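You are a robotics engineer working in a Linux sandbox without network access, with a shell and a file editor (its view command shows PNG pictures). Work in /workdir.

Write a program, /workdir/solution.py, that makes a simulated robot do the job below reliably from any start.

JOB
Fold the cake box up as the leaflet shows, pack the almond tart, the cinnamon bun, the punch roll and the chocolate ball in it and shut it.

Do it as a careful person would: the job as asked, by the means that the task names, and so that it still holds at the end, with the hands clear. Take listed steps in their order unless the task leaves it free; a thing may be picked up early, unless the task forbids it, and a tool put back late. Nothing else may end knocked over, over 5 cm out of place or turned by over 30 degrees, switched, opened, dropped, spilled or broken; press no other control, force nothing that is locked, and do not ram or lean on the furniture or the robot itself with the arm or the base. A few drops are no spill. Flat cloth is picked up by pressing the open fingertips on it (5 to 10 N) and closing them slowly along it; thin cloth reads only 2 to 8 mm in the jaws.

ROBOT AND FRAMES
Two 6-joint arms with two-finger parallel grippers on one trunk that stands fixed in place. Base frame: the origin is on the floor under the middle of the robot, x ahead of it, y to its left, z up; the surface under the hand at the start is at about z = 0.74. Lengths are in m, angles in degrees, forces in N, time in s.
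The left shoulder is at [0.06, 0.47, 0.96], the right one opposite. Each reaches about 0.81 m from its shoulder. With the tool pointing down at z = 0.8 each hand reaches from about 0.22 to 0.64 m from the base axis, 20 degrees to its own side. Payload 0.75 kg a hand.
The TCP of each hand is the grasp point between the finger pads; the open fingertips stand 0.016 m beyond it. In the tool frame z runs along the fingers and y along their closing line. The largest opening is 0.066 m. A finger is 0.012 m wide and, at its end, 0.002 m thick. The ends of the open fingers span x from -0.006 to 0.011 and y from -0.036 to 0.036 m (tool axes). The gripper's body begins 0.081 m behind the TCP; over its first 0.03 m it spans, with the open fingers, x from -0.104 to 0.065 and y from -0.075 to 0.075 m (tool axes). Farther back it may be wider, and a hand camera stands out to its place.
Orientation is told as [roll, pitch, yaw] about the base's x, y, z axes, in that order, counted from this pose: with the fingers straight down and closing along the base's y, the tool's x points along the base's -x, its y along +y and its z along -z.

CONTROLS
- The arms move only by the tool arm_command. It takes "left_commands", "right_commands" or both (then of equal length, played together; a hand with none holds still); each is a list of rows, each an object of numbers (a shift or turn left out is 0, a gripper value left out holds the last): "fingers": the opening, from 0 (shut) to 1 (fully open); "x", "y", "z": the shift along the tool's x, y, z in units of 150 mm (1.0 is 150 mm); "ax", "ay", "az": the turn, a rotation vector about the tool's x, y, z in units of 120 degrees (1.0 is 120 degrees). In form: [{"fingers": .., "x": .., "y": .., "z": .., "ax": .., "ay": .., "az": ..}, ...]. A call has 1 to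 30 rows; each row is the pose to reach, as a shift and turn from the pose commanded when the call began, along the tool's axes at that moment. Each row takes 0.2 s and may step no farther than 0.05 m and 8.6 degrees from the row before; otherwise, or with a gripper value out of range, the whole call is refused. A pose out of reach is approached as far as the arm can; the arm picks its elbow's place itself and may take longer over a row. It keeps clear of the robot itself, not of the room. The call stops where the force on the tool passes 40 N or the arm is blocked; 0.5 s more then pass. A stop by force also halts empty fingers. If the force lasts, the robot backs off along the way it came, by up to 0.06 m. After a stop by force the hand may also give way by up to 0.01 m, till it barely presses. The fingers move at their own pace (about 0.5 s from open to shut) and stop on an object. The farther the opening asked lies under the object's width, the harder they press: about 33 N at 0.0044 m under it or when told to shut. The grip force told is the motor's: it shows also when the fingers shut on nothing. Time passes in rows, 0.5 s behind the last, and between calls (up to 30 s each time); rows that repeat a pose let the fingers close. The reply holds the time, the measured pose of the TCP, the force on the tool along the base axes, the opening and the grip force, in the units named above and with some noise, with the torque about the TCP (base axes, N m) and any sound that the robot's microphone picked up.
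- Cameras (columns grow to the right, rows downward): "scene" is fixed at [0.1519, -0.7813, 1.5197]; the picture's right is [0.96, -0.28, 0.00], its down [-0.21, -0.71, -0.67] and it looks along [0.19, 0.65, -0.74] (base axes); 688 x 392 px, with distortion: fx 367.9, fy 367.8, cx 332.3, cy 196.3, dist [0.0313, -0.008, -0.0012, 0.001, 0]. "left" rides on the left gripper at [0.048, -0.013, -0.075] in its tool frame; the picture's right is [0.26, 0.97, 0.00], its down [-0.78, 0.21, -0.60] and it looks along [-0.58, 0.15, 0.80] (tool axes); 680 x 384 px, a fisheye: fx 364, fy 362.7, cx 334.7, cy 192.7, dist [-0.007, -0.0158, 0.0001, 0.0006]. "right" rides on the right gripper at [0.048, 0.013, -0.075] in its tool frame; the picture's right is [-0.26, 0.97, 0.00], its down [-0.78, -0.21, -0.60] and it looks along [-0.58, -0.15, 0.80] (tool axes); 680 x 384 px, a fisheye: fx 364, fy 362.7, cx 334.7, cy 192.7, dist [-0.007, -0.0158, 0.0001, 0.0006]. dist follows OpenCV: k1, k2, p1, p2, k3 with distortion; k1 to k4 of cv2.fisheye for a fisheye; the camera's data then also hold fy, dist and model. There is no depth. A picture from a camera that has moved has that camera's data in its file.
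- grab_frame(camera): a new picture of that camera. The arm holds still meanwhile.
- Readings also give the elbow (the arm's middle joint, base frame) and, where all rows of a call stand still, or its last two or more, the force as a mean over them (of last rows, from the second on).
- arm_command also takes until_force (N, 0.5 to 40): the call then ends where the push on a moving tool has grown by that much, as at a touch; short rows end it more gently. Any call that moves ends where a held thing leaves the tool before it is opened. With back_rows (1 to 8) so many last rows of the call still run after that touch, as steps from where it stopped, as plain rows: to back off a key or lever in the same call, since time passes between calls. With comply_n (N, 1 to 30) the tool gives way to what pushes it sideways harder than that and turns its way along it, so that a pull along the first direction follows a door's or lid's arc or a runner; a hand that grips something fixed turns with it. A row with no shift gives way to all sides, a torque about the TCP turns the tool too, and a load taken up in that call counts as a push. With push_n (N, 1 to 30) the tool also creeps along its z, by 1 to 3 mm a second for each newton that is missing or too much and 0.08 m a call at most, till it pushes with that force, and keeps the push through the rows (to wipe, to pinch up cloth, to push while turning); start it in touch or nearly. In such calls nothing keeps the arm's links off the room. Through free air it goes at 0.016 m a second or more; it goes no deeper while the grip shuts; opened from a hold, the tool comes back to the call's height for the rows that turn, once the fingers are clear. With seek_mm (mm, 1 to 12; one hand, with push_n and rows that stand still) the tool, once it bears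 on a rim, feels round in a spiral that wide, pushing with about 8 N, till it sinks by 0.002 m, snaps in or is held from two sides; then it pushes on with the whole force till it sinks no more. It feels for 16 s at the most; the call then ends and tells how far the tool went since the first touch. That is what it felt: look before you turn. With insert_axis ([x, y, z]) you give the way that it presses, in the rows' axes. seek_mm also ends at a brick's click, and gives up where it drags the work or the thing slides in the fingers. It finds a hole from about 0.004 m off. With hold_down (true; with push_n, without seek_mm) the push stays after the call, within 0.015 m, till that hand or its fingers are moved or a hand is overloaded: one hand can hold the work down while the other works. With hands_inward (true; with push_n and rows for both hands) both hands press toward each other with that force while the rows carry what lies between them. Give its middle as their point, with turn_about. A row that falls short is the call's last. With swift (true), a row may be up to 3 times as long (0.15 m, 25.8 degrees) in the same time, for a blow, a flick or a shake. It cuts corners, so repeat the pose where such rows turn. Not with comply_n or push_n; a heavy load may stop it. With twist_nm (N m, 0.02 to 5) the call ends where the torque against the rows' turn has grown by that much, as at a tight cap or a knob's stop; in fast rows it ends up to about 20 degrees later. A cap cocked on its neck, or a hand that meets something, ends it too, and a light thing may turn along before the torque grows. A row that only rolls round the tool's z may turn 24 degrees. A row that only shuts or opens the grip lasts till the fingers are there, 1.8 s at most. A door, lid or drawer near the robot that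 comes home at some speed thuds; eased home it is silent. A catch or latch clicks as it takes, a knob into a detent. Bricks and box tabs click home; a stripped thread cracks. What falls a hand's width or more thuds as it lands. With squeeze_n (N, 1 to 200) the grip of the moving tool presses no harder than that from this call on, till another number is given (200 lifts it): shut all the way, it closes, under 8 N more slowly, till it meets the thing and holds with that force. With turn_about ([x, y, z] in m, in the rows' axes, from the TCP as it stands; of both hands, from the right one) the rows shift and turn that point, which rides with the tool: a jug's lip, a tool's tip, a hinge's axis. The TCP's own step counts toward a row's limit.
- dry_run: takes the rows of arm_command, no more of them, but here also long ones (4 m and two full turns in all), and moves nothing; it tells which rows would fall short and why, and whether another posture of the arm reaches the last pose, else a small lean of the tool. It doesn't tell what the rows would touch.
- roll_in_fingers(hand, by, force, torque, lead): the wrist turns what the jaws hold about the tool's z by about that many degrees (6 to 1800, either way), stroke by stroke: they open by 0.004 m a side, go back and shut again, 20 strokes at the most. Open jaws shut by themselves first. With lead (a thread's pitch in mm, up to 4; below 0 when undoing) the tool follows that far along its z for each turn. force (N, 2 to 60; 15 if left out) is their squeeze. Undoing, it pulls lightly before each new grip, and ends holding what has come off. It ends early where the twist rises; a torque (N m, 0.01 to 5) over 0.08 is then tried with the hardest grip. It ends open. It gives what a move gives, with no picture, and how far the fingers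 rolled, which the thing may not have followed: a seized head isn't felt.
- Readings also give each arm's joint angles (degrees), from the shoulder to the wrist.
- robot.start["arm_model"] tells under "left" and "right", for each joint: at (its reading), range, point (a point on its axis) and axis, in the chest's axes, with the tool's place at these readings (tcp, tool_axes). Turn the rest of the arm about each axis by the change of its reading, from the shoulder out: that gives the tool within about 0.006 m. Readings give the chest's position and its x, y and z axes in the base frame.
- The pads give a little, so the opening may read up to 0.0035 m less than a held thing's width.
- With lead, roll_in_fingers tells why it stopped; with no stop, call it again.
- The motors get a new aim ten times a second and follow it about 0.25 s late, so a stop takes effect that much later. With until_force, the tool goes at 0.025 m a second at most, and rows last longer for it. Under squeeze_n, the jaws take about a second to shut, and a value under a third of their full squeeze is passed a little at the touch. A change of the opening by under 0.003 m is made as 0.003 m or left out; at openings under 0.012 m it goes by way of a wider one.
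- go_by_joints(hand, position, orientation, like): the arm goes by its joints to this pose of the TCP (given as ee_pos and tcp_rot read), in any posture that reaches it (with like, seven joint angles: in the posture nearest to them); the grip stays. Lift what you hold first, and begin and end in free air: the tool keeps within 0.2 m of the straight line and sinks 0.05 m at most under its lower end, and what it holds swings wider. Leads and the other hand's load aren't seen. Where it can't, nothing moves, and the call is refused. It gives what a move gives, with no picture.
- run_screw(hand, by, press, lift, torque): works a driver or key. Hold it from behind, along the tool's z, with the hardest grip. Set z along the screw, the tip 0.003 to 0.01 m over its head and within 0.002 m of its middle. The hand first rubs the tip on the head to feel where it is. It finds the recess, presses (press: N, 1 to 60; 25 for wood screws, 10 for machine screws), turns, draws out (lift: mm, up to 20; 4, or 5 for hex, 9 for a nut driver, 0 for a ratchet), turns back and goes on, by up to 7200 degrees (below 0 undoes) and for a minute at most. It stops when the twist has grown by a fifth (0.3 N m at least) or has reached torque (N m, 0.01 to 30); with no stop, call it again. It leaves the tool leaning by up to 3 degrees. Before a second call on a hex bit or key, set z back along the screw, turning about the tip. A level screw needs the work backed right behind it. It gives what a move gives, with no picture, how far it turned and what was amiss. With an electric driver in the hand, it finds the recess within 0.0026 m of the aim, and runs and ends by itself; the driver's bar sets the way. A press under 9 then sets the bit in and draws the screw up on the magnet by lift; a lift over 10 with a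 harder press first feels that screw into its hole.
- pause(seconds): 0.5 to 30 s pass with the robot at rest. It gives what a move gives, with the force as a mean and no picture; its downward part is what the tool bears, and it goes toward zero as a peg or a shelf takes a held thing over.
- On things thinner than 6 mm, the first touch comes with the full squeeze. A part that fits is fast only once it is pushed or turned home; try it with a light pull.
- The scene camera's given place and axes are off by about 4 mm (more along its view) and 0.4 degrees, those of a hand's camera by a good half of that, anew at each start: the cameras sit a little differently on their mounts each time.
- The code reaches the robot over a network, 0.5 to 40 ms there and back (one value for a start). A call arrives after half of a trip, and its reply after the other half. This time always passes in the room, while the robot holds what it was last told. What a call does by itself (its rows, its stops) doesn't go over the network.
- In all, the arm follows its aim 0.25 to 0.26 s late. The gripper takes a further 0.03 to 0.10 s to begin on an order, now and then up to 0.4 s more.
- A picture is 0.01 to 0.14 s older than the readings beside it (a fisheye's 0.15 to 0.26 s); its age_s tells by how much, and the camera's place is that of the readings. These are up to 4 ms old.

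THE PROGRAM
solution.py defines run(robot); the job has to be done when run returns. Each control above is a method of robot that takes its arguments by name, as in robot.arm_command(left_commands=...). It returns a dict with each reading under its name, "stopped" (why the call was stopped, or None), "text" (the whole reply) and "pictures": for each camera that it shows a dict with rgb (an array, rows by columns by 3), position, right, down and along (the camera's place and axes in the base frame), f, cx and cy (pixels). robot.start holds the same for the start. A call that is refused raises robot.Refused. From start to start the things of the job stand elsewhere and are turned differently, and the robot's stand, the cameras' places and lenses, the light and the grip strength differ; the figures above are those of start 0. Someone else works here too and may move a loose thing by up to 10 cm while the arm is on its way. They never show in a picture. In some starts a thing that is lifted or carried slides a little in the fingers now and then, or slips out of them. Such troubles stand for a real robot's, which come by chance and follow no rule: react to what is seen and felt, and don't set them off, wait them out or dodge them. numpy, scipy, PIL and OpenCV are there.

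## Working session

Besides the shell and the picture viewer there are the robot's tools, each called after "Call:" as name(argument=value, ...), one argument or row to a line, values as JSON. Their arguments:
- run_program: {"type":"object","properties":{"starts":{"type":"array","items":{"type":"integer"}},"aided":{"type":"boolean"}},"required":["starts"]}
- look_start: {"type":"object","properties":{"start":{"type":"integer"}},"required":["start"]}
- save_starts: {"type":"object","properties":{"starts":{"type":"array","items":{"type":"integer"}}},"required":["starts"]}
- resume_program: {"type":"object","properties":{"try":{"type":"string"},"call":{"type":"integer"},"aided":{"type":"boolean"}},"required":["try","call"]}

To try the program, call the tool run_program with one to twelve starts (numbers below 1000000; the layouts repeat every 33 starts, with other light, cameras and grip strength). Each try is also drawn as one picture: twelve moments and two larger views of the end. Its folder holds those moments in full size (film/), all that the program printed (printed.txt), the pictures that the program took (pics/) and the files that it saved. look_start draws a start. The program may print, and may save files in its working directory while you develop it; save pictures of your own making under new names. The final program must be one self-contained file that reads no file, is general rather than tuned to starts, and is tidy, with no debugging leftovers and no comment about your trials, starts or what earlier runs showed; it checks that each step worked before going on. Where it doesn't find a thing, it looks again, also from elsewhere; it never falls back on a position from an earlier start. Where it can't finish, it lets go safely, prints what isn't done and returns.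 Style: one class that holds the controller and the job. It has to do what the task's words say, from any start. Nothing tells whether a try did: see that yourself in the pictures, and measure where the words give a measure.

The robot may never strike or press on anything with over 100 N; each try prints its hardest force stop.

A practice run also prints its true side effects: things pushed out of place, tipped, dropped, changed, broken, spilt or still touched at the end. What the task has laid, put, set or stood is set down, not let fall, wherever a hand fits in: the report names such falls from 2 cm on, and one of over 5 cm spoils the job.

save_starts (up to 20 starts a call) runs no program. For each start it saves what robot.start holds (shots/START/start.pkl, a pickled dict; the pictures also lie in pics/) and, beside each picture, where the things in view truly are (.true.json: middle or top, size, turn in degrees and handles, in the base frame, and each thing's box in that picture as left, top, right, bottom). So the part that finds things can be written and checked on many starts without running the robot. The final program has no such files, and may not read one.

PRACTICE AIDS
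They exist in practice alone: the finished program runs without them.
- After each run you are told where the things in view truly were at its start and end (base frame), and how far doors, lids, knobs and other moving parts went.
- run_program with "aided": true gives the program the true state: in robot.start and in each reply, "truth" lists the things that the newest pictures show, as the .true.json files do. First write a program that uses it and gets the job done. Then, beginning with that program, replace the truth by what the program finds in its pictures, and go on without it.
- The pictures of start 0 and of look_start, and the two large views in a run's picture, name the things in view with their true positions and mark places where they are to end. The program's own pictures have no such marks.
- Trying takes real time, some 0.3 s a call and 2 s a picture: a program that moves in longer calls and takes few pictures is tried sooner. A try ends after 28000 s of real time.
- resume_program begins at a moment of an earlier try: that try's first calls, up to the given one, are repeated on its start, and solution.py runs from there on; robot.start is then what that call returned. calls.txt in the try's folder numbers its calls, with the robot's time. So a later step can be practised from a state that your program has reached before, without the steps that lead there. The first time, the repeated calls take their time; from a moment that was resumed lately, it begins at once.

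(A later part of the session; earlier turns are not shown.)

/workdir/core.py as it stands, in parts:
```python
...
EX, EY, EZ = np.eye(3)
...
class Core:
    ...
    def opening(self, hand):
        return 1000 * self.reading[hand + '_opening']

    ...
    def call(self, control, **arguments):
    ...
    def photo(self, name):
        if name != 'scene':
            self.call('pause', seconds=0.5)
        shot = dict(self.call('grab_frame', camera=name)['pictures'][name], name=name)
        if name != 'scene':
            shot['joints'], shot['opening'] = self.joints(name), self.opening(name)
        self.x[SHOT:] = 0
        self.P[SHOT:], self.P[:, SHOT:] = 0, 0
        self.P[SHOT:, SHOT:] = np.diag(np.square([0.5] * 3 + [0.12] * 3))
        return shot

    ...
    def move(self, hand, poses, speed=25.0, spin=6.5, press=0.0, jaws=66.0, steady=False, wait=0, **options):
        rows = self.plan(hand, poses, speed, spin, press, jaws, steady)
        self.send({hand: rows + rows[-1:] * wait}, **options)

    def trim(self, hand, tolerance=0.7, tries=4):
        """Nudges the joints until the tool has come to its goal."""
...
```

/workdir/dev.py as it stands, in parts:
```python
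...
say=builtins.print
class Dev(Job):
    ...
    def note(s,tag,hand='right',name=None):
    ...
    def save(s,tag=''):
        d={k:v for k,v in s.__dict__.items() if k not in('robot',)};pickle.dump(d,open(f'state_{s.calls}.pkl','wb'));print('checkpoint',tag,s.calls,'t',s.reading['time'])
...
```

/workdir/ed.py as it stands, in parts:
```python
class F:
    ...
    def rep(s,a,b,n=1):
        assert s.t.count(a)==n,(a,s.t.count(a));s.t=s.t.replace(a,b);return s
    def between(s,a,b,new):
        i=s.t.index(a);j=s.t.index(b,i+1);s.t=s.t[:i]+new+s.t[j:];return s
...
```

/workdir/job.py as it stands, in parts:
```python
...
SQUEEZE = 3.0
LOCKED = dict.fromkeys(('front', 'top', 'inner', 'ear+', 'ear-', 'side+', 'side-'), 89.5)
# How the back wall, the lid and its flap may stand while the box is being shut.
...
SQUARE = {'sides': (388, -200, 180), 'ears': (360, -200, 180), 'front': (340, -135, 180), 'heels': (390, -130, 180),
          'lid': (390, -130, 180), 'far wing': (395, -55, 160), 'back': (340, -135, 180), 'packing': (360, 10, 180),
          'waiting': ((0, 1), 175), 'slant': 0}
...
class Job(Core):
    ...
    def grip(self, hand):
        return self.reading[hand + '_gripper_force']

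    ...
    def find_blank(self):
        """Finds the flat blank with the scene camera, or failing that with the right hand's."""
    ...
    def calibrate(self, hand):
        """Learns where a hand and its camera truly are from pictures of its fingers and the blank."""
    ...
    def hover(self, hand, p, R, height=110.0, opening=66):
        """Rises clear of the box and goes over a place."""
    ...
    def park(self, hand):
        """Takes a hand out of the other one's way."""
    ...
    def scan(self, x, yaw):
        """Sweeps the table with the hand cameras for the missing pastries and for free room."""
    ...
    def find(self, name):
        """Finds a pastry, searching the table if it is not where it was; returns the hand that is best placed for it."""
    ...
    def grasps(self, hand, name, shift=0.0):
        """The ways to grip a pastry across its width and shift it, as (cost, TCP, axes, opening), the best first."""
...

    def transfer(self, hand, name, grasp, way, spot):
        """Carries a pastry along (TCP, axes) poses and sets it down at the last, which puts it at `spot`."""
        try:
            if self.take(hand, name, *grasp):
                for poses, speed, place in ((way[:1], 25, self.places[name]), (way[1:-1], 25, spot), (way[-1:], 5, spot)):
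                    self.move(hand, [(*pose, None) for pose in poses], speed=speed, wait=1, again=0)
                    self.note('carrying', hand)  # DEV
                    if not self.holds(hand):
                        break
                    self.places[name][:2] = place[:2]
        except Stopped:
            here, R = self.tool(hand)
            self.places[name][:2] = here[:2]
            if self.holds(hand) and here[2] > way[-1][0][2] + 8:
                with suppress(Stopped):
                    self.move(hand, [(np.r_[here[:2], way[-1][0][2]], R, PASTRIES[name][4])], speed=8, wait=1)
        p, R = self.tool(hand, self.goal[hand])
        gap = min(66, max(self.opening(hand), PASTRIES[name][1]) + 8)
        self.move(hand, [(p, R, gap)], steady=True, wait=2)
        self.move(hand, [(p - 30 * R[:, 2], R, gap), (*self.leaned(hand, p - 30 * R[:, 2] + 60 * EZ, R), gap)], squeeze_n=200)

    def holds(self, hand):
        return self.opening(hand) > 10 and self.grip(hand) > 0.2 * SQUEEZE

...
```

```bash
cd /workdir && cat dev.py merge.py lg.sh stats.sh t23.py; cat off.py | head -60
```

```text
from job import *
import pickle,os,glob,time
np.set_printoptions(precision=1,suppress=True,linewidth=220)
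TN={'front':'front wall','top':'wall top','inner':'inner wall','back':'back wall','lid':'lid','flap':'lid flap','side+':'right side','side-':'left side','ear+':'right front ear','ear-':'left front ear','heel+':'right back ear','heel-':'left back ear','wing+':'right lid wing','wing-':'left lid wing'}
import builtins
def print(*a,**k):
    with open('log.txt','a') as f: builtins.print(*a,**k,file=f)
say=builtins.print
class Dev(Job):
    def log(s,*a): print(f'[{s.calls}]',*a)
    def T(s): return {t['name']:t for t in getattr(s,'reply',s.reading).get('truth',[])}
    def true_angles(s):
        T=s.T();return {k:T['cake box '+v]['now'] for k,v in TN.items() if 'cake box '+v in T}
    def true_x(s):
        T=s.T();x=s.x.copy()
        for k,v in s.true_angles().items(): x[CREASE[k]]=v
        F=panel_frames(np.r_[np.zeros(BOX+3),x[BOX+3:]]);a=[];b=[]
        PV={'side+':(83.5,0),'side-':(-83.5,0),'front':(0,-87.1),'back':(0,87.1),'lid':(0,139.3),'top':(0,-139.2),'flap':(0,307)}
        for k,v in PV.items():
            t=T.get('cake box '+TN[k])
            if k in('lid','flap') and 'cake box back wall' not in T and abs(x[CREASE['flap']])>5: continue
            if t: R,o=F[k];a.append((R@[*v,0]+o)[:2]);b.append(1000*np.array(t['pivot'][:2]))
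        if 'cake box' in T: a.append([0,0]);b.append(1000*np.array(T['cake box']['centre'][:2]))
        if len(a)<2: return x
        a=np.array(a)@[1,1j];b=np.array(b)@[1,1j]
        r=((b-b.mean())*np.conj(a-a.mean())).sum();r/=abs(r);o=b.mean()-r*a.mean()
        x[BOX:BOX+3]=[o.real,o.imag,x[BOX+2]+wrap(np.degrees(np.angle(r))-x[BOX+2])];return x
    def watch(s,tag=''):
        s.photo('scene');s.note('watch '+tag)
    def true_places(s):
        if not hasattr(s,'places'): s.places={}
        for n,t in s.T().items():
            if n in PASTRIES: s.places[n]=np.array([t['centre'][0]*1000,t['centre'][1]*1000,t['yaw']])
    def track(s): s.x=s.true_x()
    def note(s,tag,hand='right',name=None):
        x=s.true_x();p,Rt=s.tool(hand);op=s.opening(hand);r=s.reading;a=s.true_angles();F=np.array(r[hand+'_contact_force'])
        tips=[p+Rt@(TIP+[0,k*op/2,0]) for k in (1,-1)];extra=[l for l in r['text'].split('\n') if not l.startswith(('left','right','chest','time','stop'))]
        if name in FLAPS:
            cr=FLAPS[name][0];parent,_,ax,_=PANELS[cr[0]];R,t=panel_frames(x)[parent];c=t+R@[*np.mean([PANELS[k][1] for k in cr],0),0];u=unit(np.cross(EZ,R@[*ax,0.]))
            tips=sorted([(round(float((v-c)@u),1),round(float(v[2]-TABLE),1)) for v in tips])
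            print(f'[{s.calls}] {name} {tag}: in {tips[0]} out {tips[1]} op {op:.1f} g {s.grip(hand)} F {F@u:.0f},{F[2]:.0f} |',*[a.get(n) for n in (['front']+cr if name=='inner' else cr)],*extra)
        else:
            R,t=panel_frames(x)['floor'];b=s.T().get('cake box',{})
            print(f'[{s.calls}] {tag}: tips',*[(v-t)@R+EZ for v in tips],f'op {op:.1f} g {s.grip(hand)} F',np.round(F@R),'| box',x[BOX:BOX+3],b.get('tilt',''),' '.join(f'{k} {v:.0f}' for k,v in a.items() if (k in name if name else abs(v)>2 and k not in getattr(s,'quiet',()))),*extra)
    def seen(s,shot,share,creases=()):
        x=s.true_x();a=s.true_angles()
        print(f'[{s.calls}] see {shot["name"]} {share:.2f} box',s.x[BOX:BOX+3],'err',(s.x-x)[BOX:BOX+3],{k:(round(s.angle(k)),round(a.get(k,-99))) for k in CREASE if k in creases or abs(s.angle(k)-a.get(k,s.angle(k)))>3},s.scores if len(getattr(s,'scores',[]))>1 else '')
        s.draw(shot)
    def seen_pastry(s,shot,name,place,score):
        t=s.T().get(name);print(f'[{s.calls}] pastry {name} {shot["name"]} {score:.2f}',place,'err',place-np.r_[1000*np.array(t['centre'][:2]),t['yaw']] if t else '', t.get('tilt','') if t else '')
    def play(s,first=0,last=99):
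        t0=time.time();done=[]
        try:
            for step in s.steps()[first:last]:
                print('==',step.__name__);step();s.save(step.__name__);done.append(f'{s.calls}')
        except Trouble as e: print('TROUBLE',e);say('TROUBLE in',step.__name__,e,'call',s.calls)
        say('checkpoints',*done,'real',int(time.time()-t0))
        s.withdraw()
    def draw(s,shot,tag=''):
        im=(255*(shot['rgb'][...,::-1]/255.)**0.8).astype(np.uint8);im=cv2.resize(im,None,fx=2,fy=2,interpolation=cv2.INTER_CUBIC)
        here,n,off,found=s.debug
        for u,v,o,f in zip(here,n,off,found):
            cv2.circle(im,tuple(np.int32(u*2+.5)),3,(0,200,0) if f and abs(o)<1.5 else (0,0,255) if f else (255,0,0),-1)
        cv2.putText(im,str(s.calls),(5,40),0,1.4,(0,255,0),3)
        cv2.imwrite(f'fit_{s.calls:04d}{tag}.jpg',im)
    HULL=np.array([[x,y,z] for x,ys,zs in((-104,(-28,28),(-81,-150)),(65,(-30,30),(-70,-125)),(-22,(-75,75),(-72,-100)),(22,(-75,75),(-72,-100)),(4,(-36,36),(16,)),(35,(-35,35),(-225,)),(-35,(-35,35),(-225,))) for y in ys for z in zs],float)
    def near(s,hand,qs):
        k=int(os.getcwd().split('_start')[-1].split('_')[0])%33 if '_start' in os.getcwd() else -1
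        L=pickle.load(open('/workdir/leaflets.pkl','rb'))
        worst=(999,);bend=(999,)
        for q in qs:
            p,R,_=chain(hand,q);bend=min(bend,(abs(q[4]),round(q[3])))
            if k in L:
                C=L[k];a,b=C[1]-C[0],C[3]-C[0];pts=p+s.HULL@R.T-C[0]
                u=np.clip(pts@a/(a@a),0,1);v=np.clip(pts@b/(b@b),0,1);n=unit(np.cross(a,b));n*=np.sign(n[2])
                d=np.linalg.norm(pts-u[:,None]*a-v[:,None]*b,axis=1)*np.where((pts@n<0)&(u>0)&(u<1)&(v<1),-1,1)
                worst=min(worst,(round(d.min()),*s.HULL[d.argmin()].tolist()))
        if worst[0]<30: s.log('NEAR leaflet',hand,worst)
        return bend
    def jump(s,hand,q):
        s.near(hand,np.linspace(s.joints(hand),q,8));return super().jump(hand,q)
    def send(s,plans,again=2,**o):
        for hand,plan in plans.items():
            b=s.near(hand,[a for a,_ in plan])
            if b[0]<11: s.log('SINGULAR',hand,round(b[0]),b[1])
        return super().send(plans,again,**o)
    def photo(s,name):
        shot=super().photo(name);pickle.dump((shot,s.x.copy(),s.P.copy(),s.true_x(),s.T()),open(f'shot_{s.calls:04d}.pkl','wb'));return shot
    def save(s,tag=''):
        d={k:v for k,v in s.__dict__.items() if k not in('robot',)};pickle.dump(d,open(f'state_{s.calls}.pkl','wb'));print('checkpoint',tag,s.calls,'t',s.reading['time'])
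    def load(s,run,call):
        d=pickle.load(open(f'/workdir/runs/{run}/state_{call}.pkl','rb'));s.__dict__.update(d);s.layout=OBLIQUE if (d.get('layout') or SQUARE)['slant'] else SQUARE
        if len(s.x)==58:
            s.x=np.insert(s.x,52,0.);s.x[SHOT:]=0;P=np.zeros((59,59));P[:52,:52]=s.P[:52,:52];P[52,52]=1e-4;P[53:,53:]=np.eye(6);s.P=P
    def resume(s,last=99):
        """Finds the checkpoint whose readings match the resumed moment and plays on from there."""
        st=s.robot.start;best=None
        key=lambda r:np.r_[r['time']/20,r['left_ee_pos'],r['right_ee_pos'],np.array(r['left_tcp_rot'])/100]
        start=os.getcwd().split('_start')[-1].split('_')[0]
        for f in glob.glob(f'/workdir/runs/*_start{start}/log.txt'):
            if int(f.split('/')[-2][:3])<77: continue
            for l in open(f):
                if l.startswith('checkpoint'):
                    _,tag,call,_,t=l.split()
                    if abs(float(t)-st['time'])<25:
                        run=f.split('/')[-2];r=pickle.load(open(f'/workdir/runs/{run}/state_{call}.pkl','rb'))['reading'];d=np.abs(key(r)-key(st))[1:].sum()
                        if best is None or d<best[0]: best=(d,run,int(call),tag)
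        say('resuming',best);s.load(best[1],best[2]);s.reading=st
        first=[f.__name__ for f in s.steps()].index(best[3])+1
        s.play(first,first+last)
import re,sys
def clean(t): return ''.join(l for l in t.splitlines(True) if not l.rstrip().endswith('# DEV'))
core,job=clean(open('/workdir/core.py').read()),clean(open('/workdir/job.py').read())
chead,cbody=core.split('class Core:\n')
jhead,jbody=job.split('class Job(Core):\n')
jhead=jhead.replace('from core import *\n\n','')
doc='''"""Folds a cake box up from its flat blank, packs four pastries in it and shuts it."""\n'''
cls='class Job:\n    """Keeps an estimate of the arms, the cameras and the box, fitted to pictures, and does the job with it."""\n\n'
out=doc+chead+jhead+cls+cbody.rstrip('\n')+'\n\n'+jbody.rstrip('\n')+'\n\n\ndef run(robot):\n    Job(robot).run()\n'
open(sys.argv[1] if len(sys.argv)>1 else '/workdir/final.py','w').write(out)
#!/bin/bash
# lg.sh run from to [pattern] [width]
awk -v a=$2 -v b=$3 '{ if (match($0,/^\[[0-9]+\]/)) {n=substr($0,2,RLENGTH-2)+0; if (n>=a && n<=b) print} }' runs/$1/log.txt | grep -E "${4:-.}" | sed -E 's/ +/ /g; s/\[ /[/g; s/([0-9]\.[0-9])[0-9]{4,}/\1/g' | cut -c1-${5:-200}
#!/bin/bash
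for d in runs/$1_*; do f=$d/log.txt; echo "== $d: rounds $(for n in 'side+' 'side-' inner flap 'wing+' 'wing-'; do grep -cF "] $n down" $f; done | tr '\n' ' ') bent $(grep -c '] bent' $f) carried $(grep -c '] carried' $f) rolls $(grep -c 'sleeve 178' $f) ridge $(grep -c '] ridge' $f) swept $(grep -c '] swept' $f) grips $(grep -c '] carrying' $f) aside $(grep -c '] aside' $f) lid $(grep -c '] forked' $f) lowsee $(grep -E 'see (right|left) 0\.[0-7]' $f | awk '{printf "%s%s ",$1,$4}')"
grep -E "STOP|REFUS|TROUBLE" $f | grep -v "left the tool" | cut -c1-${2:-170}; done
from off import *
import sys
rows=[]
for k in (2,3,23,30):
    ims=[];bare=np.zeros(MAP_SHAPE,np.float32)
    for f in sorted(glob.glob(f'runs/085_start{k}/shot_*.pkl')):
        shot,x,P,xt,T=pickle.load(open(f,'rb'));s=Dev(Fake());s.x=x
        if shot['name']=='scene' or int(f[-8:-4])>60: continue
        p,R=s.tool(shot['name'],shot['joints'])
        if p[2]<985: continue
        if len(ims)<3: ims.append(s.from_above(shot,MAP_CORNER,(216,232),2.5).astype(np.uint8)[::-1,::-1,::-1])
        bare=np.maximum(bare,s.colours(shot,MAP_CORNER,MAP_SHAPE,MAP_STEP,0)['bare'])
    ims.append(cv2.cvtColor(cv2.resize(np.uint8(bare*255)[::-1,::-1],None,fx=4,fy=4,interpolation=0),cv2.COLOR_GRAY2BGR));rows.append(np.hstack(ims))
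cv2.imwrite('v.jpg',np.vstack(rows))
from dev import *
class Fake:
    start=pickle.load(open('/workdir/shots/0/start.pkl','rb'))
def loadshot(run,call):
    shot,x,P,xt,T=pickle.load(open(glob.glob(f'/workdir/runs/{run:03d}_*/shot_{call:04d}.pkl')[0],'rb'))
    s=Dev(Fake());s.x=x.copy();s.P=P.copy();s.calls=call;s.reply={'truth':list(T.values())};return s,shot,xt
print=say
```

```bash
cd /workdir && diff job_v12.py job.py | head -330; cat ed.py
```

```text
7,10c7,10
< # For each pastry: length, width, height and its place in the box.
< PASTRIES = {'almond tart': (59, 44, 24, (33, -33)), 'cinnamon bun': (54, 53, 26, (-29, 29)),
<             'punch roll': (68, 25, 25, (37, 37)), 'chocolate ball': (39, 38, 32, (-38, -38))}
< SQUEEZE = 3.2
---
> # For each pastry: length, width, height, its place in the box and the opening at which the jaws hold it.
> PASTRIES = {'almond tart': (59, 44, 24, (33, -33), 35), 'cinnamon bun': (54, 53, 26, (-29, 29), 46),
>             'punch roll': (68, 25, 25, (37, 37), 21), 'chocolate ball': (39, 38, 32, (-38, -38), 35)}
> SQUEEZE = 3.0
15,17c15,23
< # Where (x, y, yaw) the box is worked on, so that the arms reach each part of it well.
< STATIONS = {'sides': (388, -200, 180), 'ears': (360, -200, 180), 'front': (340, -135, 180), 'lid': (390, -130, 180),
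<             'far wing': (395, -55, 160), 'packing': (360, 10, 180)}
---
> # How the work is laid out on a table that stands square to the robot, and on one that stands at an angle:
> # the stations (x, y, yaw) where the arms reach each part of the box, the line (normal, distance) beyond which
> # the pastries wait, and how far the right hand slants aside so that its wrist is never stretched straight.
> SQUARE = {'sides': (388, -200, 180), 'ears': (360, -200, 180), 'front': (340, -135, 180), 'heels': (390, -130, 180),
>           'lid': (390, -130, 180), 'far wing': (395, -55, 160), 'back': (340, -135, 180), 'packing': (360, 10, 180),
>           'waiting': ((0, 1), 175), 'slant': 0}
> OBLIQUE = {'sides': (385, -117, 135), 'ears': (351, -161, 135), 'front': (363, -49, 137), 'heels': (404, -8, 145),
>            'lid': (460, -4, 144), 'far wing': (460, -4, 144), 'back': (400, 11, 153), 'packing': (400, 11, 153),
>            'waiting': ((0.707, 0.707), 475), 'slant': 22}
92c98
<             if np.linalg.norm(p - HAND * axes[:, 2] - shoulder) < 580:
---
>             if stretch(hand, p, axes) < 580:
158c164
<             if np.linalg.norm(p - HAND * axes[:, 2] - shoulder) < 588:
---
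>             if stretch(hand, p, axes) < 588:
174c180
<         q = solve(hand, np.array([300, -400 * SIDE[hand], 1000.0]), DOWN)
---
>         q = solve(hand, np.array([300, -400 * SIDE[hand], TABLE + 310]), DOWN)
181c187,188
<     def upright(self, hand, p, across):
---
>     @staticmethod
>     def upright(hand, p, across):
183,187c190,191
<         choices = [np.c_[np.cross(s * across, -EZ), s * across, -EZ] for s in (1, -1)]
<         joints = [self.joints_for(hand, p, R) for R in choices]
<         if joints[0] is None:
<             raise Trouble('a place is out of reach')
<         return choices[int(abs(joints[1][5]) < abs(joints[0][5]))]
---
>         across = across * (1 if np.cross(p - SHOULDER[hand], across)[2] > 0 else -1)
>         return np.c_[np.cross(across, -EZ), across, -EZ]
190c194
<         off = STATIONS[station] - self.x[BOX:BOX + 3]
---
>         off = self.layout[station] - self.x[BOX:BOX + 3]
239c243
<         pose = self.straddle('right', *self.crease(name))
---
>         pose = self.straddle('right', *self.crease(name), pitch=self.layout['slant'] * (name == 'inner'))
464c468
<     def fold_wall(self, name, deepest=160, least=81):
---
>     def fold_wall(self, name, deepest=163, least=81):
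499c503
<             origin, place = self.x[BOX:BOX + 3].copy(), np.array(STATIONS[station], float)
---
>             origin, place = self.x[BOX:BOX + 3].copy(), np.array(self.layout[station], float)
504c508
<                 pose = self.held(hand, name, (0, -124), (0, 1), end, offset=2.3)
---
>                 pose = self.held(hand, name, (30, -124), (0, 1), end, offset=2.3)
507c511
<                 pose = self.held(hand, name, (119 * s, 0), (-s, 0), {**end, CREASE[name]: (stands, stands)})
---
>                 pose = self.held(hand, name, (119 * s, 40), (-s, 0), {**end, CREASE[name]: (stands, stands)})
524c528
<     def hold_floor(self, hand, lean):
---
>     def hold_floor(self, hand, lean, offset=22):
528c532
<         p = self.at([0, 22 * s, 5]) - R @ TIP
---
>         p = self.at([0, offset * s, 5]) - R @ TIP
543c547
<             pose = self.held('left', 'inner', (0, -176), (0, 1), end)
---
>             pose = self.held('left', 'inner', (20, -176), (0, 1), end)
598a603
>         stance = (22, 48) if self.layout['slant'] else (35, 22)
602c607
<                 self.hold_floor('right', 35)
---
>                 self.hold_floor('right', *stance)
608c613
<                 self.hold_floor('right', 35)
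---
>                 self.hold_floor('right', *stance)
656a662,677
>     def lift_lid(self):
>         """Lifts the lid by a wing as far toward upright as the arm reaches, and lets it sink; returns that angle."""
>         for most in (92, 86, 80, 76, 72):
>             with suppress(Trouble):
>                 pose = self.held('right', 'wing-', (-109, 232), unit([1, -1]), {CREASE['back']: (self.angle('back'), most)}, signs=(-1,))
>                 if stretch('right', *pose(1)[:2]) < 597:
>                     break
>         else:
>             raise Trouble('the lid is out of reach')
>         self.pinch('right', pose, 30)
>         self.move('right', [pose(share) for share in arc(0, 1, 0.07)], wait=1)
>         self.note('raised')  # DEV
>         self.move('right', [pose(share) for share in arc(1, 0.5, 0.07)], wait=1)
>         self.note('lowered')  # DEV
>         return most
> 
658,659c679,681
<         """Lifts the lid by a wing until the back wall is upright, and lets it sink back to where it stays."""
<         for _ in range(4):
---
>         """Folds the back wall upright, while the left hand holds the box down; the lid's weight then tips it back."""
>         for _ in range(5):
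>             upright = False
663,669c685,691
<                 pose = self.held('right', 'wing-', (-109, 232), unit([1, -1]), {CREASE['back']: (self.angle('back'), 92)}, signs=(-1,))
<                 self.pinch('right', pose, 30)
<                 self.move('right', [pose(share) for share in arc(0, 1, 0.07)], wait=1)
<                 self.note('raised')  # DEV
<                 self.move('right', [pose(share) for share in arc(1, 0.5, 0.07)], wait=1)
<                 self.note('lowered')  # DEV
<             self.take_off('right', 30)
---
>                 if self.angle('back') < 7:
>                     upright = self.lift_lid() > 88
>                 else:
>                     self.stand_lid(14)
>                     self.move('right', [self.behind_lid(angle, 0) for angle in arc(96, 18, 6)], speed=15, wait=1)
>                     upright = True
>             self.take_off('right', max(30, self.gap['right']))
673c695
<             if self.angle('back') > 10:
---
>             if upright and self.angle('back') > 10:
684,686c706,712
<     def lower_lid(self):
<         """One right fingertip gets under the lid's end, pushes the lid over and hands it to the left."""
<         straddle = self.straddle('right', self.at([0, 0, 0]), self.along(EY), outer=True)
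---
>     def behind_lid(self, wall, lid, reach=21, lean=0, span=66):
>         """The right hand's pose with one fingertip behind the lid, `reach` from its end, and the other before it."""
>         straddle = self.straddle('right', self.at([0, 0, 0]), self.along(EY), outer=True, pitch=-self.layout['slant'])
>         if wall + lid >= 90:
>             return straddle(*self.lid_point(wall, lid, 0, 'lid', 307 - reach), -lean, span)
>         lean = np.clip(0.7 * (70 - wall - lid), 0, 35)
>         return straddle(*(self.lid_point(wall, lid, 0, 'lid', 307) - (reach + lean / 4) * turn(EZ, lean)[1::-1, 0]), -lean, span)
688,692c714,715
<         def push(wall, lid, reach=21, lean=0, span=66):
<             if wall + lid >= 90:
<                 return straddle(*self.lid_point(wall, lid, 0, 'lid', 307 - reach), -lean, span)
<             lean = np.clip(0.7 * (70 - wall - lid), 0, 35)
<             return straddle(*(self.lid_point(wall, lid, 0, 'lid', 307) - (reach + lean / 4) * turn(EZ, lean)[1::-1, 0]), -lean, span)
---
>     def stand_lid(self, over):
>         """One right fingertip gets under the lid's end and pushes it upright and this far over."""
694c717
<         p, R, _ = push(wall, lid)
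---
>         p, R, _ = self.behind_lid(wall, lid)
695a719
>         p[2] = max(p[2], TABLE + 42)
699c723
<         self.move('right', [push(angle, lid) for angle in arc(wall, 90, 6)], speed=15, wait=1)
---
>         self.move('right', [self.behind_lid(angle, lid) for angle in arc(wall, 90, 6)], speed=15, wait=1)
700a725,729
>         self.move('right', [self.behind_lid(90, angle, 20, angle) for angle in arc(max(lid, 0), over, 5)], speed=12, wait=1)
>         self.note('over')  # DEV
> 
>     def lower_lid(self):
>         """The right hand pushes the lid over and hands it to the left."""
702,704c731,732
<         self.move('right', [push(90, angle, 20, angle) for angle in arc(max(lid, 0), 45, 5)], speed=12, wait=1)
<         self.note('45')  # DEV
<         self.move('right', [push(90, 45 + 21 * share, 20 + 64 * share, 45, 66 - 50 * share ** 2)
---
>         self.stand_lid(45)
>         self.move('right', [self.behind_lid(90, 45 + 21 * share, 20 + 64 * share, 45, 66 - 50 * share ** 2)
733c761
<         pose = self.straddle('right', self.at([0, 0, 0]), self.along(EY), outer=True)
---
>         pose = self.straddle('right', self.at([0, 0, 0]), self.along(EY), outer=True, pitch=-self.layout['slant'])
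760c788
<         """One left fingertip presses the lid home."""
---
>         """One left fingertip presses the lid home; returns whether it has got there."""
763,765c791,797
<         for lid, force in ((88, 2), (91, 4)):
<             self.move('left', [self.on_lid(lid, 31, 5, 66)], speed=5, spin=4, press=force, wait=1)
<             self.note(f'home {lid}', 'left')  # DEV
---
>         for lid, force in ((88, 2), (91, 4), (91, 9)):
>             pose = self.on_lid(lid, 31, 5, 66)
>             self.move('left', [pose], speed=5, spin=4, press=force, wait=1)
>             self.note(f'home {lid} {self.tool("left")[0][2] - pose[0][2]:.1f}', 'left')  # DEV
>             if lid > 90 and self.tool('left')[0][2] < pose[0][2] + 2:
>                 return True
>         return False
777c809
<         """Finds from the front how the lid stands; returns whether it is down with its flap in, hiding the pastries."""
---
>         """Finds from the front how the lid stands; returns whether it stays down, as only its flap tucked in makes it."""
782c814
<         return self.angle('back') > 82 and self.angle('back', 'lid') > 165 and self.angle('flap') > 75 and shown < 0.5
---
>         return self.angle('back') > 82 and self.angle('back', 'lid') > 165 and shown < 0.5
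784a817
>         """Brings the lid down and tucks its flap in; returns whether it has then been pressed home."""
796a830
>         return False
814a849,850
>         for name in scores.keys() & self.places.keys():
>             cv2.circle(self.bare, np.int32(np.round((self.places[name][:2] - MAP_CORNER) / MAP_STEP))[::-1].tolist(), 4, 1, -1)
821,822c857
<             far = {hand: np.linalg.norm((target - SHOULDER[hand])[:2]) for hand in HANDS}
<             hand, other = HANDS[::1 if far['left'] < max(680, far['right']) else -1]
---
>             hand, other = HANDS[::1 if stretch('left', target) < max(690, stretch('right', target)) else -1]
860,865c895,899
<     def off_side(self, point, margin=0.0):
<         """How far a point lies outside the part of the table where pastries wait, clear of the work and in easy reach."""
<         card = self.in_box(point) - EDGE_PLACE[:, :2] if self.angle('front') < 45 else np.array([[200.0, 0]])
<         misses = [175 - point[1], 265 - point[0], np.linalg.norm(point[:2] - SHOULDER['left'][:2]) - 590,
<                   50 - np.linalg.norm(card, axis=1).min()]
<         return np.maximum(np.array(misses) + margin, 0).sum()
---
>     def in_the_way(self, point, margin=0.0):
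>         """How far a point lies inside the room that the work needs."""
>         normal, distance = self.layout['waiting']
>         card = np.linalg.norm(self.in_box(point) - EDGE_PLACE[:, :2], axis=1).min() if self.angle('front') < 45 else np.inf
>         return np.maximum(np.array([distance - point[:2] @ normal, 265 - point[0], 50 - card]) + margin, 0).sum()
867,868c901,902
<     def grasps(self, hand, name):
<         """The ways to grip a pastry across its width, as (cost, TCP, axes, opening), the best first."""
---
>     def grasps(self, hand, name, shift=0.0):
>         """The ways to grip a pastry across its width and shift it, as (cost, TCP, axes, opening), the best first."""
880c914
<                 if self.reaches(hand, p, R):
---
>                 if stretch(hand, p + shift, R) < 585 and self.reaches(hand, p, R):
892,895c926,931
<         shot = self.photo(hand)
<         place, score = self.spot_pastry(shot, name, self.places[name], 30)
<         self.seen_pastry(shot, name, place, score)  # DEV
<         if score < 0.35 or np.linalg.norm((place - self.places[name])[:2]) > 12:
---
>         shot, place = self.photo(hand), self.places[name][:2].copy()
>         seen, score = self.spot_pastry(shot, name, place, 30)
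>         self.seen_pastry(shot, name, seen, score)  # DEV
>         # The hand's shadow may hide it; then it counts as there once it has been found in the same place again.
>         if (score < 0.35 or np.linalg.norm(seen[:2] - place) > 12) and np.linalg.norm(place - self.doubted) > 5:
>             self.doubted = place
896a933
>         self.doubted = np.zeros(2)
899c936,937
<         for wait in (9, 2, 2, 2):
---
>         gap = PASTRIES[name][4]
>         for wait in (9, 2, 2, 2, 2):
901c939
<             self.move(hand, [(p, R, 0)], steady=True, wait=wait, squeeze_n=SQUEEZE)
---
>             self.move(hand, [(p, R, gap)], steady=True, wait=wait, squeeze_n=SQUEEZE)
903,905c941,945
<             if wait < 9 and before - self.opening(hand) < 1:
<                 break
<         return self.holds(hand, name)
---
>             if before - self.opening(hand) < 1:
>                 if self.grip(hand) > 0.4 * SQUEEZE:
>                     break
>                 gap -= 3.1
>         return self.holds(hand)
912c952
<                     self.move(hand, [(*pose, 0) for pose in poses], speed=speed, wait=1, again=0)
---
>                     self.move(hand, [(*pose, None) for pose in poses], speed=speed, wait=1, again=0)
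914c954
<                     if not self.holds(hand, name):
---
>                     if not self.holds(hand):
920c960
<             if self.holds(hand, name) and here[2] > way[-1][0][2] + 8:
---
>             if self.holds(hand) and here[2] > way[-1][0][2] + 8:
922c962
<                     self.move(hand, [(np.r_[here[:2], way[-1][0][2]], R, 0)], speed=8, wait=1)
---
>                     self.move(hand, [(np.r_[here[:2], way[-1][0][2]], R, PASTRIES[name][4])], speed=8, wait=1)
928,929c968,969
<     def holds(self, hand, name):
<         return abs(self.opening(hand) - PASTRIES[name][1] + 2) < 12 and self.grip(hand) > 0.3 * SQUEEZE
---
>     def holds(self, hand):
>         return self.opening(hand) > 10 and self.grip(hand) > 0.2 * SQUEEZE
932c972
<         """Moves a pastry to free room among the waiting ones, or as near to there as this hand gets."""
---
>         """The left hand moves a pastry to free room among the waiting ones; the right brings it to the left."""
933a974,977
> 
>         def cost(spot):
>             return (10 if hand == 'left' else 0.5) * self.in_the_way(spot, 25) + 0.5 * np.linalg.norm(spot - centre) \
>                 + 2 * max(stretch('left', spot), 565) + 2 * max(stretch(hand, spot), 575)
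935,941c979,984
<         spots = [spot for spot in MAP_CORNER + MAP_STEP * np.argwhere(free) if self.room(spot, name) > 58]
<         spots.sort(key=lambda spot: 10 * self.off_side(spot, 25) + np.linalg.norm(spot - centre))
<         grasps = self.grasps(hand, name)
<         for _, p, R, gap in grasps[attempt:] + grasps[:attempt]:
<             for spot in spots:
<                 end = p + np.r_[spot - centre, 1]
<                 if self.reaches(hand, end, R):
---
>         spots = [spot for spot in MAP_CORNER + MAP_STEP * np.argwhere(free) if self.room(spot, name) > 58 and stretch(hand, spot) < 700]
>         for spot in sorted(spots, key=cost)[:60:6]:
>             shift = np.r_[spot - centre, 1]
>             grasps = self.grasps(hand, name, shift)
>             for _, p, R, gap in grasps[attempt:] + grasps[:attempt]:
>                 if self.reaches(hand, p + shift, R):
943c986
<                     way = [(p + 40 * EZ, R), (end + 40 * EZ, R), (end + 8 * EZ, R), (end, R)]
---
>                     way = [(p + 40 * EZ, R)] + [(p + shift + rise * EZ, R) for rise in (40, 8, 0)]
class F:
    def __init__(s,name): s.name=name;s.t=open(name).read()
    def rep(s,a,b,n=1):
        assert s.t.count(a)==n,(a,s.t.count(a));s.t=s.t.replace(a,b);return s
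    def between(s,a,b,new):
        i=s.t.index(a);j=s.t.index(b,i+1);s.t=s.t[:i]+new+s.t[j:];return s
    def save(s): open(s.name,'w').write(s.t)
```

```bash
cd /workdir && for k in 29 24 21 22; do echo "== $k"; grep -E "gripped|carrying|aside|pastry punch" runs/083_start$k/log.txt | sed -E 's/tips.*\] op/op/; s/\| box.*//; s/ +/ /g' | cut -c1-110 | awk '/punch/{f=1} /chocolate|cinnamon|almond/{f=0} f' | head -40; done
```

```text
== 29
[95] pastry punch roll left 0.91 [385. 66. -56.4] err [ -4. 1. -179.4] 0
[106] aside punch roll left [385. 66.] [400. 210.] [ 0. 0. -1.] 47.0
[110] pastry punch roll left 0.91 [385.8 65.5 -55.6] err [ -3.2 0.5 -178.6] 0
[113] gripped: op 18.0 g 0.3 F [ 0. -4. 0.] 
[114] gripped: op 17.6 g 4.0 F [-0. -4. 1.] 
[115] carrying: op 17.6 g 4.1 F [ 0. 1. -4.] 
[116] carrying: op 17.6 g 3.9 F [-0. 1. 2.] 
[117] carrying: op 17.6 g 3.7 F [ 0. -1. 1.] 
[123] pastry punch roll left 0.90 [397.6 212.4 -55.9] err [ -4.4 0.4 -179.9] 0
[946] gripped: op 37.0 g 5.3 F [ 1. -0. 2.] 
[947] gripped: op 36.4 g 3.7 F [0. 0. 3.] 
[948] carrying: op 36.4 g 3.8 F [ 1. 0. -7.] 
[949] carrying: op 36.2 g 2.6 F [-1. 1. 2.] 
[950] carrying: op 36.2 g 2.7 F [0. 1. 2.] 
[987] gripped: op 45.2 g 8.2 F [-2. 2. 0.] 
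[988] gripped: op 45.6 g 4.4 F [-1. 1. 0.] 
[989] carrying: op 46.6 g 2.9 F [-5. 3. -4.] 
[990] carrying: op 46.6 g 3.1 F [-1. -0. 2.] 
[991] carrying: op 46.4 g 3.5 F [ 8. -13. 4.] 
[1003] pastry punch roll left 0.90 [396.7 212.2 -55.9] err [ -5.3 0.2 -179.9] 0
[1017] pastry punch roll left 0.84 [397.8 212.4 -55.7] err [ -4.2 0.4 -179.7] 0
[1020] gripped: op 17.2 g 6.2 F [-1. 2. 3.] 
[1021] gripped: op 17.4 g 3.7 F [-2. 2. 0.] 
[1022] carrying: op 17.4 g 3.3 F [ 0. -0. -5.] 
[1023] carrying: op 17.4 g 4.0 F [ 1. -3. 2.] 
[1024] carrying: op 17.4 g 3.5 F [-1. 0. 2.] 
[1030] pastry punch roll left 0.87 [315.2 -16.9 -45.6] err [ -1.8 0.1 -180.6] 0
[1061] gripped: op 37.6 g 3.7 F [ 3. -4. 3.] 
[1062] gripped: op 37.6 g 4.2 F [ 3. -4. 2.] 
[1063] carrying: op 37.6 g 4.2 F [-1. 0. -5.] 
[1064] carrying: op 37.6 g 4.4 F [-1. 1. 2.] 
[1065] carrying: op 37.6 g 4.8 F [-0. -2. 3.] 
== 24
[95] pastry punch roll left 0.92 [357.3 163.3 -30.4] err [ 0.3 0.3 -179.4] 0
[106] aside punch roll left [357.3 163.3] [340. 190.] [ 0. 0. -1.] 47.0
[110] pastry punch roll left 0.89 [357.2 163.6 -30.6] err [ 0.2 0.6 -179.6] 0
[113] gripped: op 18.5 g 2.8 F [ 2. -1. -0.] 
[114] gripped: op 19.2 g 3.9 F [ 2. -2. 0.] 
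[115] carrying: op 19.2 g 4.4 F [ 1. -1. -5.] 
[116] carrying: op 19.2 g 3.9 F [-1. 1. 2.] 
[117] carrying: op 19.2 g 4.0 F [-1. 1. 2.] 
[123] pastry punch roll left 0.92 [336.5 192.5 -30.5] err [ -0.5 -0.5 -179.5] 0
[938] gripped: op 36.4 g 3.1 F [ 3. -2. 2.] 
[939] gripped: op 36.4 g 2.9 F [ 4. -1. 2.] 
[940] carrying: op 36.0 g 1.8 F [ 0. 0. -5.] 
[941] carrying: op 36.0 g 2.3 F [-1. 1. 2.] 
[942] carrying: op 36.0 g 2.3 F [-0. 1. 2.] 
[978] gripped: op 45.1 g 2.1 F [0. 2. 2.] 
[979] gripped: op 45.1 g 2.5 F [-0. 0. 2.] 
[980] carrying: op 45.1 g 2.7 F [-1. 1. -4.] 
[981] carrying: op 45.1 g 3.1 F [-0. 1. 2.] 
[982] carrying: op 45.1 g 2.6 F [-1. 1. 3.] 
[994] pastry punch roll left 0.90 [336.2 192.5 -30.8] err [ -0.8 -0.5 -179.8] 0
[1008] pastry punch roll left 0.86 [336.1 192.6 -30.4] err [ -0.9 -0.4 -179.4] 0
[1011] gripped: op 17.5 g 8.2 F [ 4. -4. 1.] 
[1012] gripped: op 18.5 g 4.0 F [ 2. -1. 2.] 
[1013] carrying: op 18.5 g 3.8 F [ 0. 1. -5.] 
[1014] carrying: op 18.5 g 3.8 F [-1. 1. 2.] 
[1015] carrying: op 18.5 g 4.1 F [-1. 0. 2.] 
[1021] pastry punch roll left 0.91 [316.4 -19.1 -45.3] err [ 1.4 -1.1 -180.3] 0
[1052] gripped: op 37.4 g 4.1 F [ 4. -3. 3.] 
[1053] gripped: op 37.4 g 4.0 F [ 4. -3. 1.] 
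[1054] carrying: op 37.4 g 4.2 F [-1. 2. -5.] 
[1055] carrying: op 37.4 g 4.0 F [-0. 1. 2.] 
[1056] carrying: op 37.4 g 4.0 F [ 1. -2. 2.] 
== 21
[86] pastry punch roll left 0.93 [450.3 136. -43.9] err [ 5.3 -3. -179.9] 0
[97] aside punch roll left [450.3 136. ] [420. 280.] [ 0. 0. -1.] 47.0
[101] pastry punch roll left 0.89 [450.9 136.3 -44.9] err [ 5.9 -2.7 -180.9] 0
[104] gripped: op 20.7 g 3.7 F [ 2. -2. 1.] 
[105] gripped: op 20.4 g 3.3 F [ 1. -2. 1.] 
[106] carrying: op 20.4 g 2.8 F [-2. 1. -5.] 
[107] carrying: op 20.4 g 3.1 F [0. 2. 3.] 
[108] carrying: op 20.4 g 3.0 F [-0. 1. 3.] 
[114] pastry punch roll left 0.91 [417.6 280.1 -43.4] err [ 5.6 -2.9 -180.4] 0
[1081] pastry punch roll left 0.93 [417.4 279.6 -43.5] err [ 5.4 -3.4 -180.5] 0
[1095] pastry punch roll left 0.90 [418.4 279.6 -45. ] err [ 6.4 -3.4 -182. ] 0
[1098] gripped: op 21.4 g 2.3 F [ 3. -1. 1.] 
[1099] gripped: op 21.4 g 2.0 F [ 2. -2. 0.] 
[1100] carrying: op 21.4 g 1.9 F [-0. 1. -5.] 
[1101] carrying: op 21.4 g 1.8 F [-0. 2. 2.] 
[1102] carrying: op 21.4 g 1.7 F [ 1. -2. 2.] 
[1108] pastry punch roll left 0.92 [316.1 -20.8 -45.3] err [ 5.1 -2.8 -181.3] 0
[1139] gripped: op 37.1 g 3.2 F [ 2. -1. 0.] 
[1140] gripped: op 37.1 g 4.0 F [ 1. -1. 0.] 
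[1141] carrying: op 37.1 g 4.0 F [ 0. -1. -5.] 
[1142] carrying: op 37.1 g 4.3 F [0. 0. 1.] 
[1143] carrying: op 37.1 g 3.8 F [-2. 1. 2.] 
== 22
[88] pastry punch roll left 0.93 [545.2 99.8 -36.8] err [-2.8 -7.2 0.2] 0
[99] aside punch roll left [545.2 99.8] [570. 250.] [-0.2 -0. -1. ] 47.0
[103] pastry punch roll left 0.87 [546.7 98.8 -37.2] err [-1.3 -8.2 -0.2] 0
[106] gripped: op 20.5 g 3.1 F [-10. 7. -0.] 
[107] gripped: op 20.5 g 4.1 F [-9. 6. 1.] 
[108] carrying: op 20.5 g 3.7 F [ 1. 0. -6.] 
[109] carrying: op 20.5 g 3.3 F [-2. 0. 2.] 
[110] carrying: op 20.5 g 4.0 F [ 4. -1. 4.] 
[116] pastry punch roll left 0.95 [569.5 251.4 -37.6] err [-1.5 -7.6 -0.6] 0
[927] gripped: op 36.5 g 3.2 F [ 3. -3. 1.] 
[928] gripped: op 35.8 g 2.5 F [ 4. -2. 1.] 
[929] carrying: op 35.8 g 2.3 F [ 0. -1. -4.] 
[930] carrying: op 35.8 g 2.1 F [-1. 1. 2.] 
[931] carrying: op 35.8 g 1.7 F [-0. 2. 2.] 
[968] gripped: op 44.5 g 0.3 F [ 7. -3. 1.] 
[969] gripped: op 41.6 g 10.1 F [ 7. -3. 4.] 
[970] gripped: op 42.2 g 5.1 F [ 8. -3. 2.] 
[971] carrying: op 42.2 g 5.0 F [-0. 1. -4.] 
[972] carrying: op 42.2 g 4.8 F [-0. 0. 3.] 
[973] carrying: op 42.2 g 4.8 F [-2. 2. 2.] 
[985] pastry punch roll left 0.94 [569.4 250.8 -37.7] err [-1.6 -8.2 -0.7] 0
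[999] pastry punch roll left 0.94 [569.9 251.1 -37.7] err [-1.1 -7.9 -0.7] 0
[1002] gripped: op 18.2 g 10.4 F [ 5. -2. 4.] 
[1003] gripped: op 19.2 g 4.9 F [ 5. -2. 1.] 
[1004] carrying: op 19.2 g 4.7 F [-1. 1. -4.] 
[1005] carrying: op 19.2 g 4.0 F [-1. 2. 2.] 
[1006] carrying: op 19.2 g 4.7 F [ 0. -2. 2.] 
[1012] pastry punch roll left 0.91 [313.8 -19.9 -45.4] err [-4.2 -3.9 -0.4] 0
[1043] gripped: op 37.4 g 3.9 F [1. 0. 1.] 
[1044] gripped: op 37.4 g 3.9 F [1. 0. 0.] 
[1045] carrying: op 37.4 g 4.1 F [ 2. 0. -5.] 
[1046] carrying: op 37.4 g 3.6 F [ 2. -3. 3.] 
[1047] carrying: op 37.4 g 3.6 F [-1. 1. 3.] 
```

```bash
cd /workdir && for k in 2 23; do echo "== $k"; grep -E "gripped|carrying|aside|STOP" runs/085_start$k/log.txt | sed -E 's/tips.*\] op/op/; s/\| box.*//; s/ +/ /g' | cut -c1-150 | head -50; done; ls runs/084*/; cat runs/084*/printed.txt | head -60
```

```text
== 2
[63] aside almond tart right [516.7 -60.8] [420. -20.] [-0.1 0.1 -1. ] 66
[70] gripped: op 36.7 g 3.9 F [ 1. -6. -0.] 
[71] gripped: op 36.1 g 3.0 F [ 2. -7. -0.] 
[72] carrying: op 36.1 g 2.9 F [ 1. -2. -5.] 
[73] carrying: op 36.1 g 3.0 F [-0. -0. 2.] 
[74] carrying: op 36.1 g 2.9 F [-1. -0. 2.] 
[92] aside almond tart left [419.3 -19.4] [530. 180.] [ 0. 0.1 -1. ] 66
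[99] gripped: op 38.4 g 6.8 F [-14. 1. -0.] 
[100] gripped: op 37.6 g 1.3 F [-10. 1. 0.] 
[101] carrying: op 37.6 g 2.0 F [-2. 1. -6.] 
[102] carrying: op 37.6 g 1.8 F [-2. -0. 2.] 
[103] carrying: op 37.6 g 1.6 F [1. 1. 2.] 
[129] aside cinnamon bun left [348.3 39.8] [590. 120.] [-0.3 -0. -1. ] 66
[136] gripped: op 46.7 g 8.4 F [ 6. -1. 3.] 
[137] gripped: op 46.7 g 2.5 F [ 6. -2. 3.] 
[138] carrying: op 46.7 g 2.2 F [ 1. 0. -6.] 
[139] carrying: op 46.7 g 2.4 F [9. 3. 3.] 
[140] carrying: op 46.7 g 2.2 F [16. 6. 3.] 
[159] aside punch roll left [337.5 -77.3] [440. 170.] [-0.1 0.1 -1. ] 47.0
[166] gripped: op 21.3 g 1.5 F [ 7. -2. 3.] 
[167] STOP stopped in row 1 (left hand): the held thing left the tool; the commanded pose is now the measured one: op 20.9 g 0.3 F [-0. -0. 1.] 
[168] gripped: op 20.9 g 0.4 F [17. -4. 2.] 
[169] gripped: op 19.2 g 2.2 F [-7. 2. 6.] 
[170] gripped: op 19.2 g 2.3 F [-6. 2. 5.] 
[171] carrying: op 19.2 g 2.0 F [-2. 0. -4.] 
[172] carrying: op 19.2 g 1.6 F [-1. 0. 2.] 
[173] carrying: op 19.2 g 2.2 F [-1. 0. 4.] 
[189] aside punch roll left [436.8 175.6] [440. 170.] [ 0. 0. -1.] 47.0
[195] gripped: op 22.2 g 0.1 F [-1. -0. 2.] 
[196] gripped: op 22.2 g 0.0 F [-1. -1. 1.] 
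[197] gripped: op 17.5 g 25.8 F [-1. 1. 8.] 
[198] STOP stopped in row 1 (left hand): the held thing left the tool; the commanded pose is now the measured one: op 17.5 g 0.0 F [ 2. -0. 2.] 
[199] gripped: op 17.7 g 0.4 F [-2. -0. 3.] 
[200] gripped: op 15.6 g 2.4 F [-2. -1. 5.] 
[201] carrying: op 15.6 g 2.9 F [ 1. 0. -5.] 
[202] carrying: op 15.6 g 3.0 F [ 2. -0. 3.] 
[203] carrying: op 15.6 g 2.6 F [-1. -1. 2.] 
[219] aside punch roll left [436.4 169. ] [440. 170.] [ 0. 0. -1.] 47.0
[226] gripped: op 20.7 g 0.1 F [ 4. -0. 2.] 
[227] gripped: op 20.7 g 0.2 F [3. 1. 1.] 
[228] gripped: op 18.1 g 0.5 F [3. 1. 1.] 
[229] gripped: op 17.9 g 0.1 F [3. 0. 1.] 
[230] STOP stopped in row 3 (left hand): the held thing left the tool; the commanded pose is now the measured one: op 15.0 g 0.0 F [6. 1. 2.] 
[231] gripped: op 15.0 g 0.0 F [7. 2. 3.] 
[247] aside punch roll left [436.4 169. ] [440. 170.] [ 0. 0. -1.] 47.0
[253] gripped: op 22.0 g 0.1 F [1. 1. 2.] 
[254] gripped: op 22.0 g 0.0 F [-0. 1. 3.] 
[255] gripped: op 18.1 g 0.0 F [0. 0. 2.] 
[256] gripped: op 18.1 g 0.1 F [ 1. -0. 1.] 
[257] gripped: op 14.3 g 0.7 F [-3. -0. 2.] 
== 23
[65] aside almond tart left [520.3 64.6] [570. 290.] [-0. -0.2 -1. ] 65.47199222645948
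[88] aside almond tart left [509.8 145. ] [570. 290.] [ 0. 0. -1.] 66
[95] gripped: op 37.8 g 5.9 F [0. 1. 2.] 
[96] gripped: op 35.9 g 2.5 F [5. 1. 2.] 
[97] gripped: op 35.9 g 2.0 F [5. 2. 1.] 
[98] carrying: op 35.9 g 2.7 F [-0. 0. -5.] 
[99] carrying: op 35.9 g 2.1 F [2. 2. 2.] 
[100] carrying: op 35.9 g 2.3 F [1. 1. 3.] 
[127] aside cinnamon bun left [687.8 148.8] [630. 370.] [-0.6 0. -0.8] 66
[134] gripped: op 48.4 g 2.0 F [3. 1. 2.] 
[135] gripped: op 48.4 g 2.3 F [3. 1. 1.] 
[136] carrying: op 48.4 g 2.2 F [-13. -6. -4.] 
[137] carrying: op 47.2 g 2.4 F [3. 5. 5.] 
[138] carrying: op 47.2 g 2.6 F [4. 5. 6.] 
[364] STOP stopped in row 2 (right hand): the held thing left the tool; the commanded pose is now the measured one: op 41.3 g 0.0 F [-0. 1. 4.] 
runs/084_start19/:
calls.txt
film
film.png
pics
printed.txt
solution.py

runs/084_start29/:
calls.txt
film
film.png
pics
printed.txt
solution.py
1.2 0 3.7s 0.0/14.3 4.4s 0.0/14.7 5.1s 0.0/14.4 5.8s 0.0/14.9 6.6s 0.0/14.5
1.6 0 3.5s 0.0/1.0 4.2s 0.0/1.2 4.9s 0.0/1.5 5.7s 0.0/0.5 6.4s 0.0/0.7
2.0 0 3.5s 0.0/18.8 4.2s 0.0/18.9 5.0s 0.0/18.9 5.7s 0.0/19.1 6.4s 0.0/19.4
2.5 0 3.6s 0.0/3.3 4.3s 0.0/2.9 5.0s 0.0/3.3 5.7s 0.0/3.3 6.5s 0.0/3.4
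3.2 0 3.7s 0.0/12.6 4.4s 0.0/12.4 5.1s 0.0/12.0 5.9s 0.0/12.4 6.6s 0.0/12.5
2.0 20 2.5s 20.1/0.0 3.2s 20.1/0.1 4.0s 20.1/0.1 4.7s 20.1/0.1 5.4s 20.1/0.0
3.2 20 2.3s 20.1/0.0 3.1s 20.1/0.0 3.8s 20.1/0.1 4.5s 20.1/0.2 5.2s 20.1/0.0
3.2 40 1.1s 41.2/0.1 1.8s 41.2/0.2 2.5s 41.2/0.2 3.3s 41.2/0.1 4.0s 41.2/0.0
1.2 0 3.7s 0.0/19.4 4.4s 0.0/19.2 5.2s 0.0/19.0 5.9s 0.0/19.1 6.6s 0.0/19.6
1.6 0 3.7s 0.0/0.5 4.4s 0.0/0.0 5.2s 0.0/0.2 5.9s 0.0/0.5 6.6s 0.0/0.1
2.0 0 3.7s 0.0/5.2 4.5s 0.0/6.1 5.2s 0.0/5.8 5.9s 0.0/6.3 6.7s 0.0/5.9
2.5 0 3.7s 0.0/8.4 4.5s 0.0/8.9 5.2s 0.0/8.4 5.9s 0.0/8.3 6.7s 0.0/8.7
3.2 0 3.5s 0.0/12.6 4.3s 0.0/12.1 5.0s 0.0/11.6 5.7s 0.0/12.0 6.5s 0.0/12.2
2.0 20 2.6s 19.0/0.0 3.3s 19.0/0.2 4.0s 19.0/0.1 4.8s 19.0/0.1 5.5s 19.0/0.1
3.2 20 2.4s 20.0/0.1 3.1s 20.0/0.2 3.8s 20.0/0.1 4.6s 20.0/0.1 5.3s 20.0/0.0
3.2 40 1.2s 41.0/0.0 1.9s 41.0/0.0 2.6s 41.0/0.1 3.4s 41.0/0.1 4.1s 41.0/0.0
```

```bash
cd /workdir && cp job.py job_v13.py && cp core.py core_v13.py && python3 - <<'E'
from ed import F
f=F('job.py')
f.between("# For each pastry: length","LOCKED =","""# For each pastry: length, width, height and its place in the box.
PASTRIES = {'almond tart': (59, 44, 24, (33, -33)), 'cinnamon bun': (54, 53, 26, (-29, 29)),
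            'punch roll': (68, 25, 25, (37, 37)), 'chocolate ball': (39, 38, 32, (-38, -38))}
SQUEEZE = 3.2
""")
f.between("        gap = PASTRIES[name][4]\n","    def transfer","""        for wait in (9, 2, 2, 2):
            before = self.opening(hand)
            self.move(hand, [(p, R, 0)], steady=True, wait=wait, squeeze_n=SQUEEZE)
            self.note('gripped', hand)  # DEV
            if wait < 9 and before - self.opening(hand) < 1:
                break
        return self.holds(hand)

""")
f.rep("[(*pose, None) for pose in poses]","[(*pose, 0) for pose in poses]").rep("R, PASTRIES[name][4])]","R, 0)]")
f.save()
E
cat > solution.py <<'E'
import sys;sys.path.insert(0,'/workdir')
from dev import *
import time
def run(robot):
    s=Dev(robot);s.find_blank();s.park('right');s.calibrate('left');s.scan(400,90);s.layout=SQUARE
    name='punch roll';hand=s.find(name);_,p,R,gap=s.grasps(hand,name)[0]
    s.hover(hand,p+90*R[:,2]/R[2,2],R);s.move(hand,[(p+45*R[:,2]/R[2,2],R,gap),(p-6*R[:,2],R,gap),(p,R,gap)],wait=1);s.trim(hand,2,1)
    for k,sq in enumerate((1.0,2.0,3.2)):
        s.move(hand,[(p+EZ*0.6*(-1)**k,R,0)],steady=True,squeeze_n=sq);t0=s.reading['time'];out=[]
        while s.reading['time']<t0+2.2 and len(out)<30:
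            out.append(f"{s.reading['time']-t0:.2f}:{s.opening(hand):.1f}/{s.grip(hand)}")
            time.sleep(0.03);s.call('grab_frame',camera='scene')
        say(sq,*out)
        s.move(hand,[(p,R,gap)],steady=True,wait=3)
E
```

```text
(no output)
```

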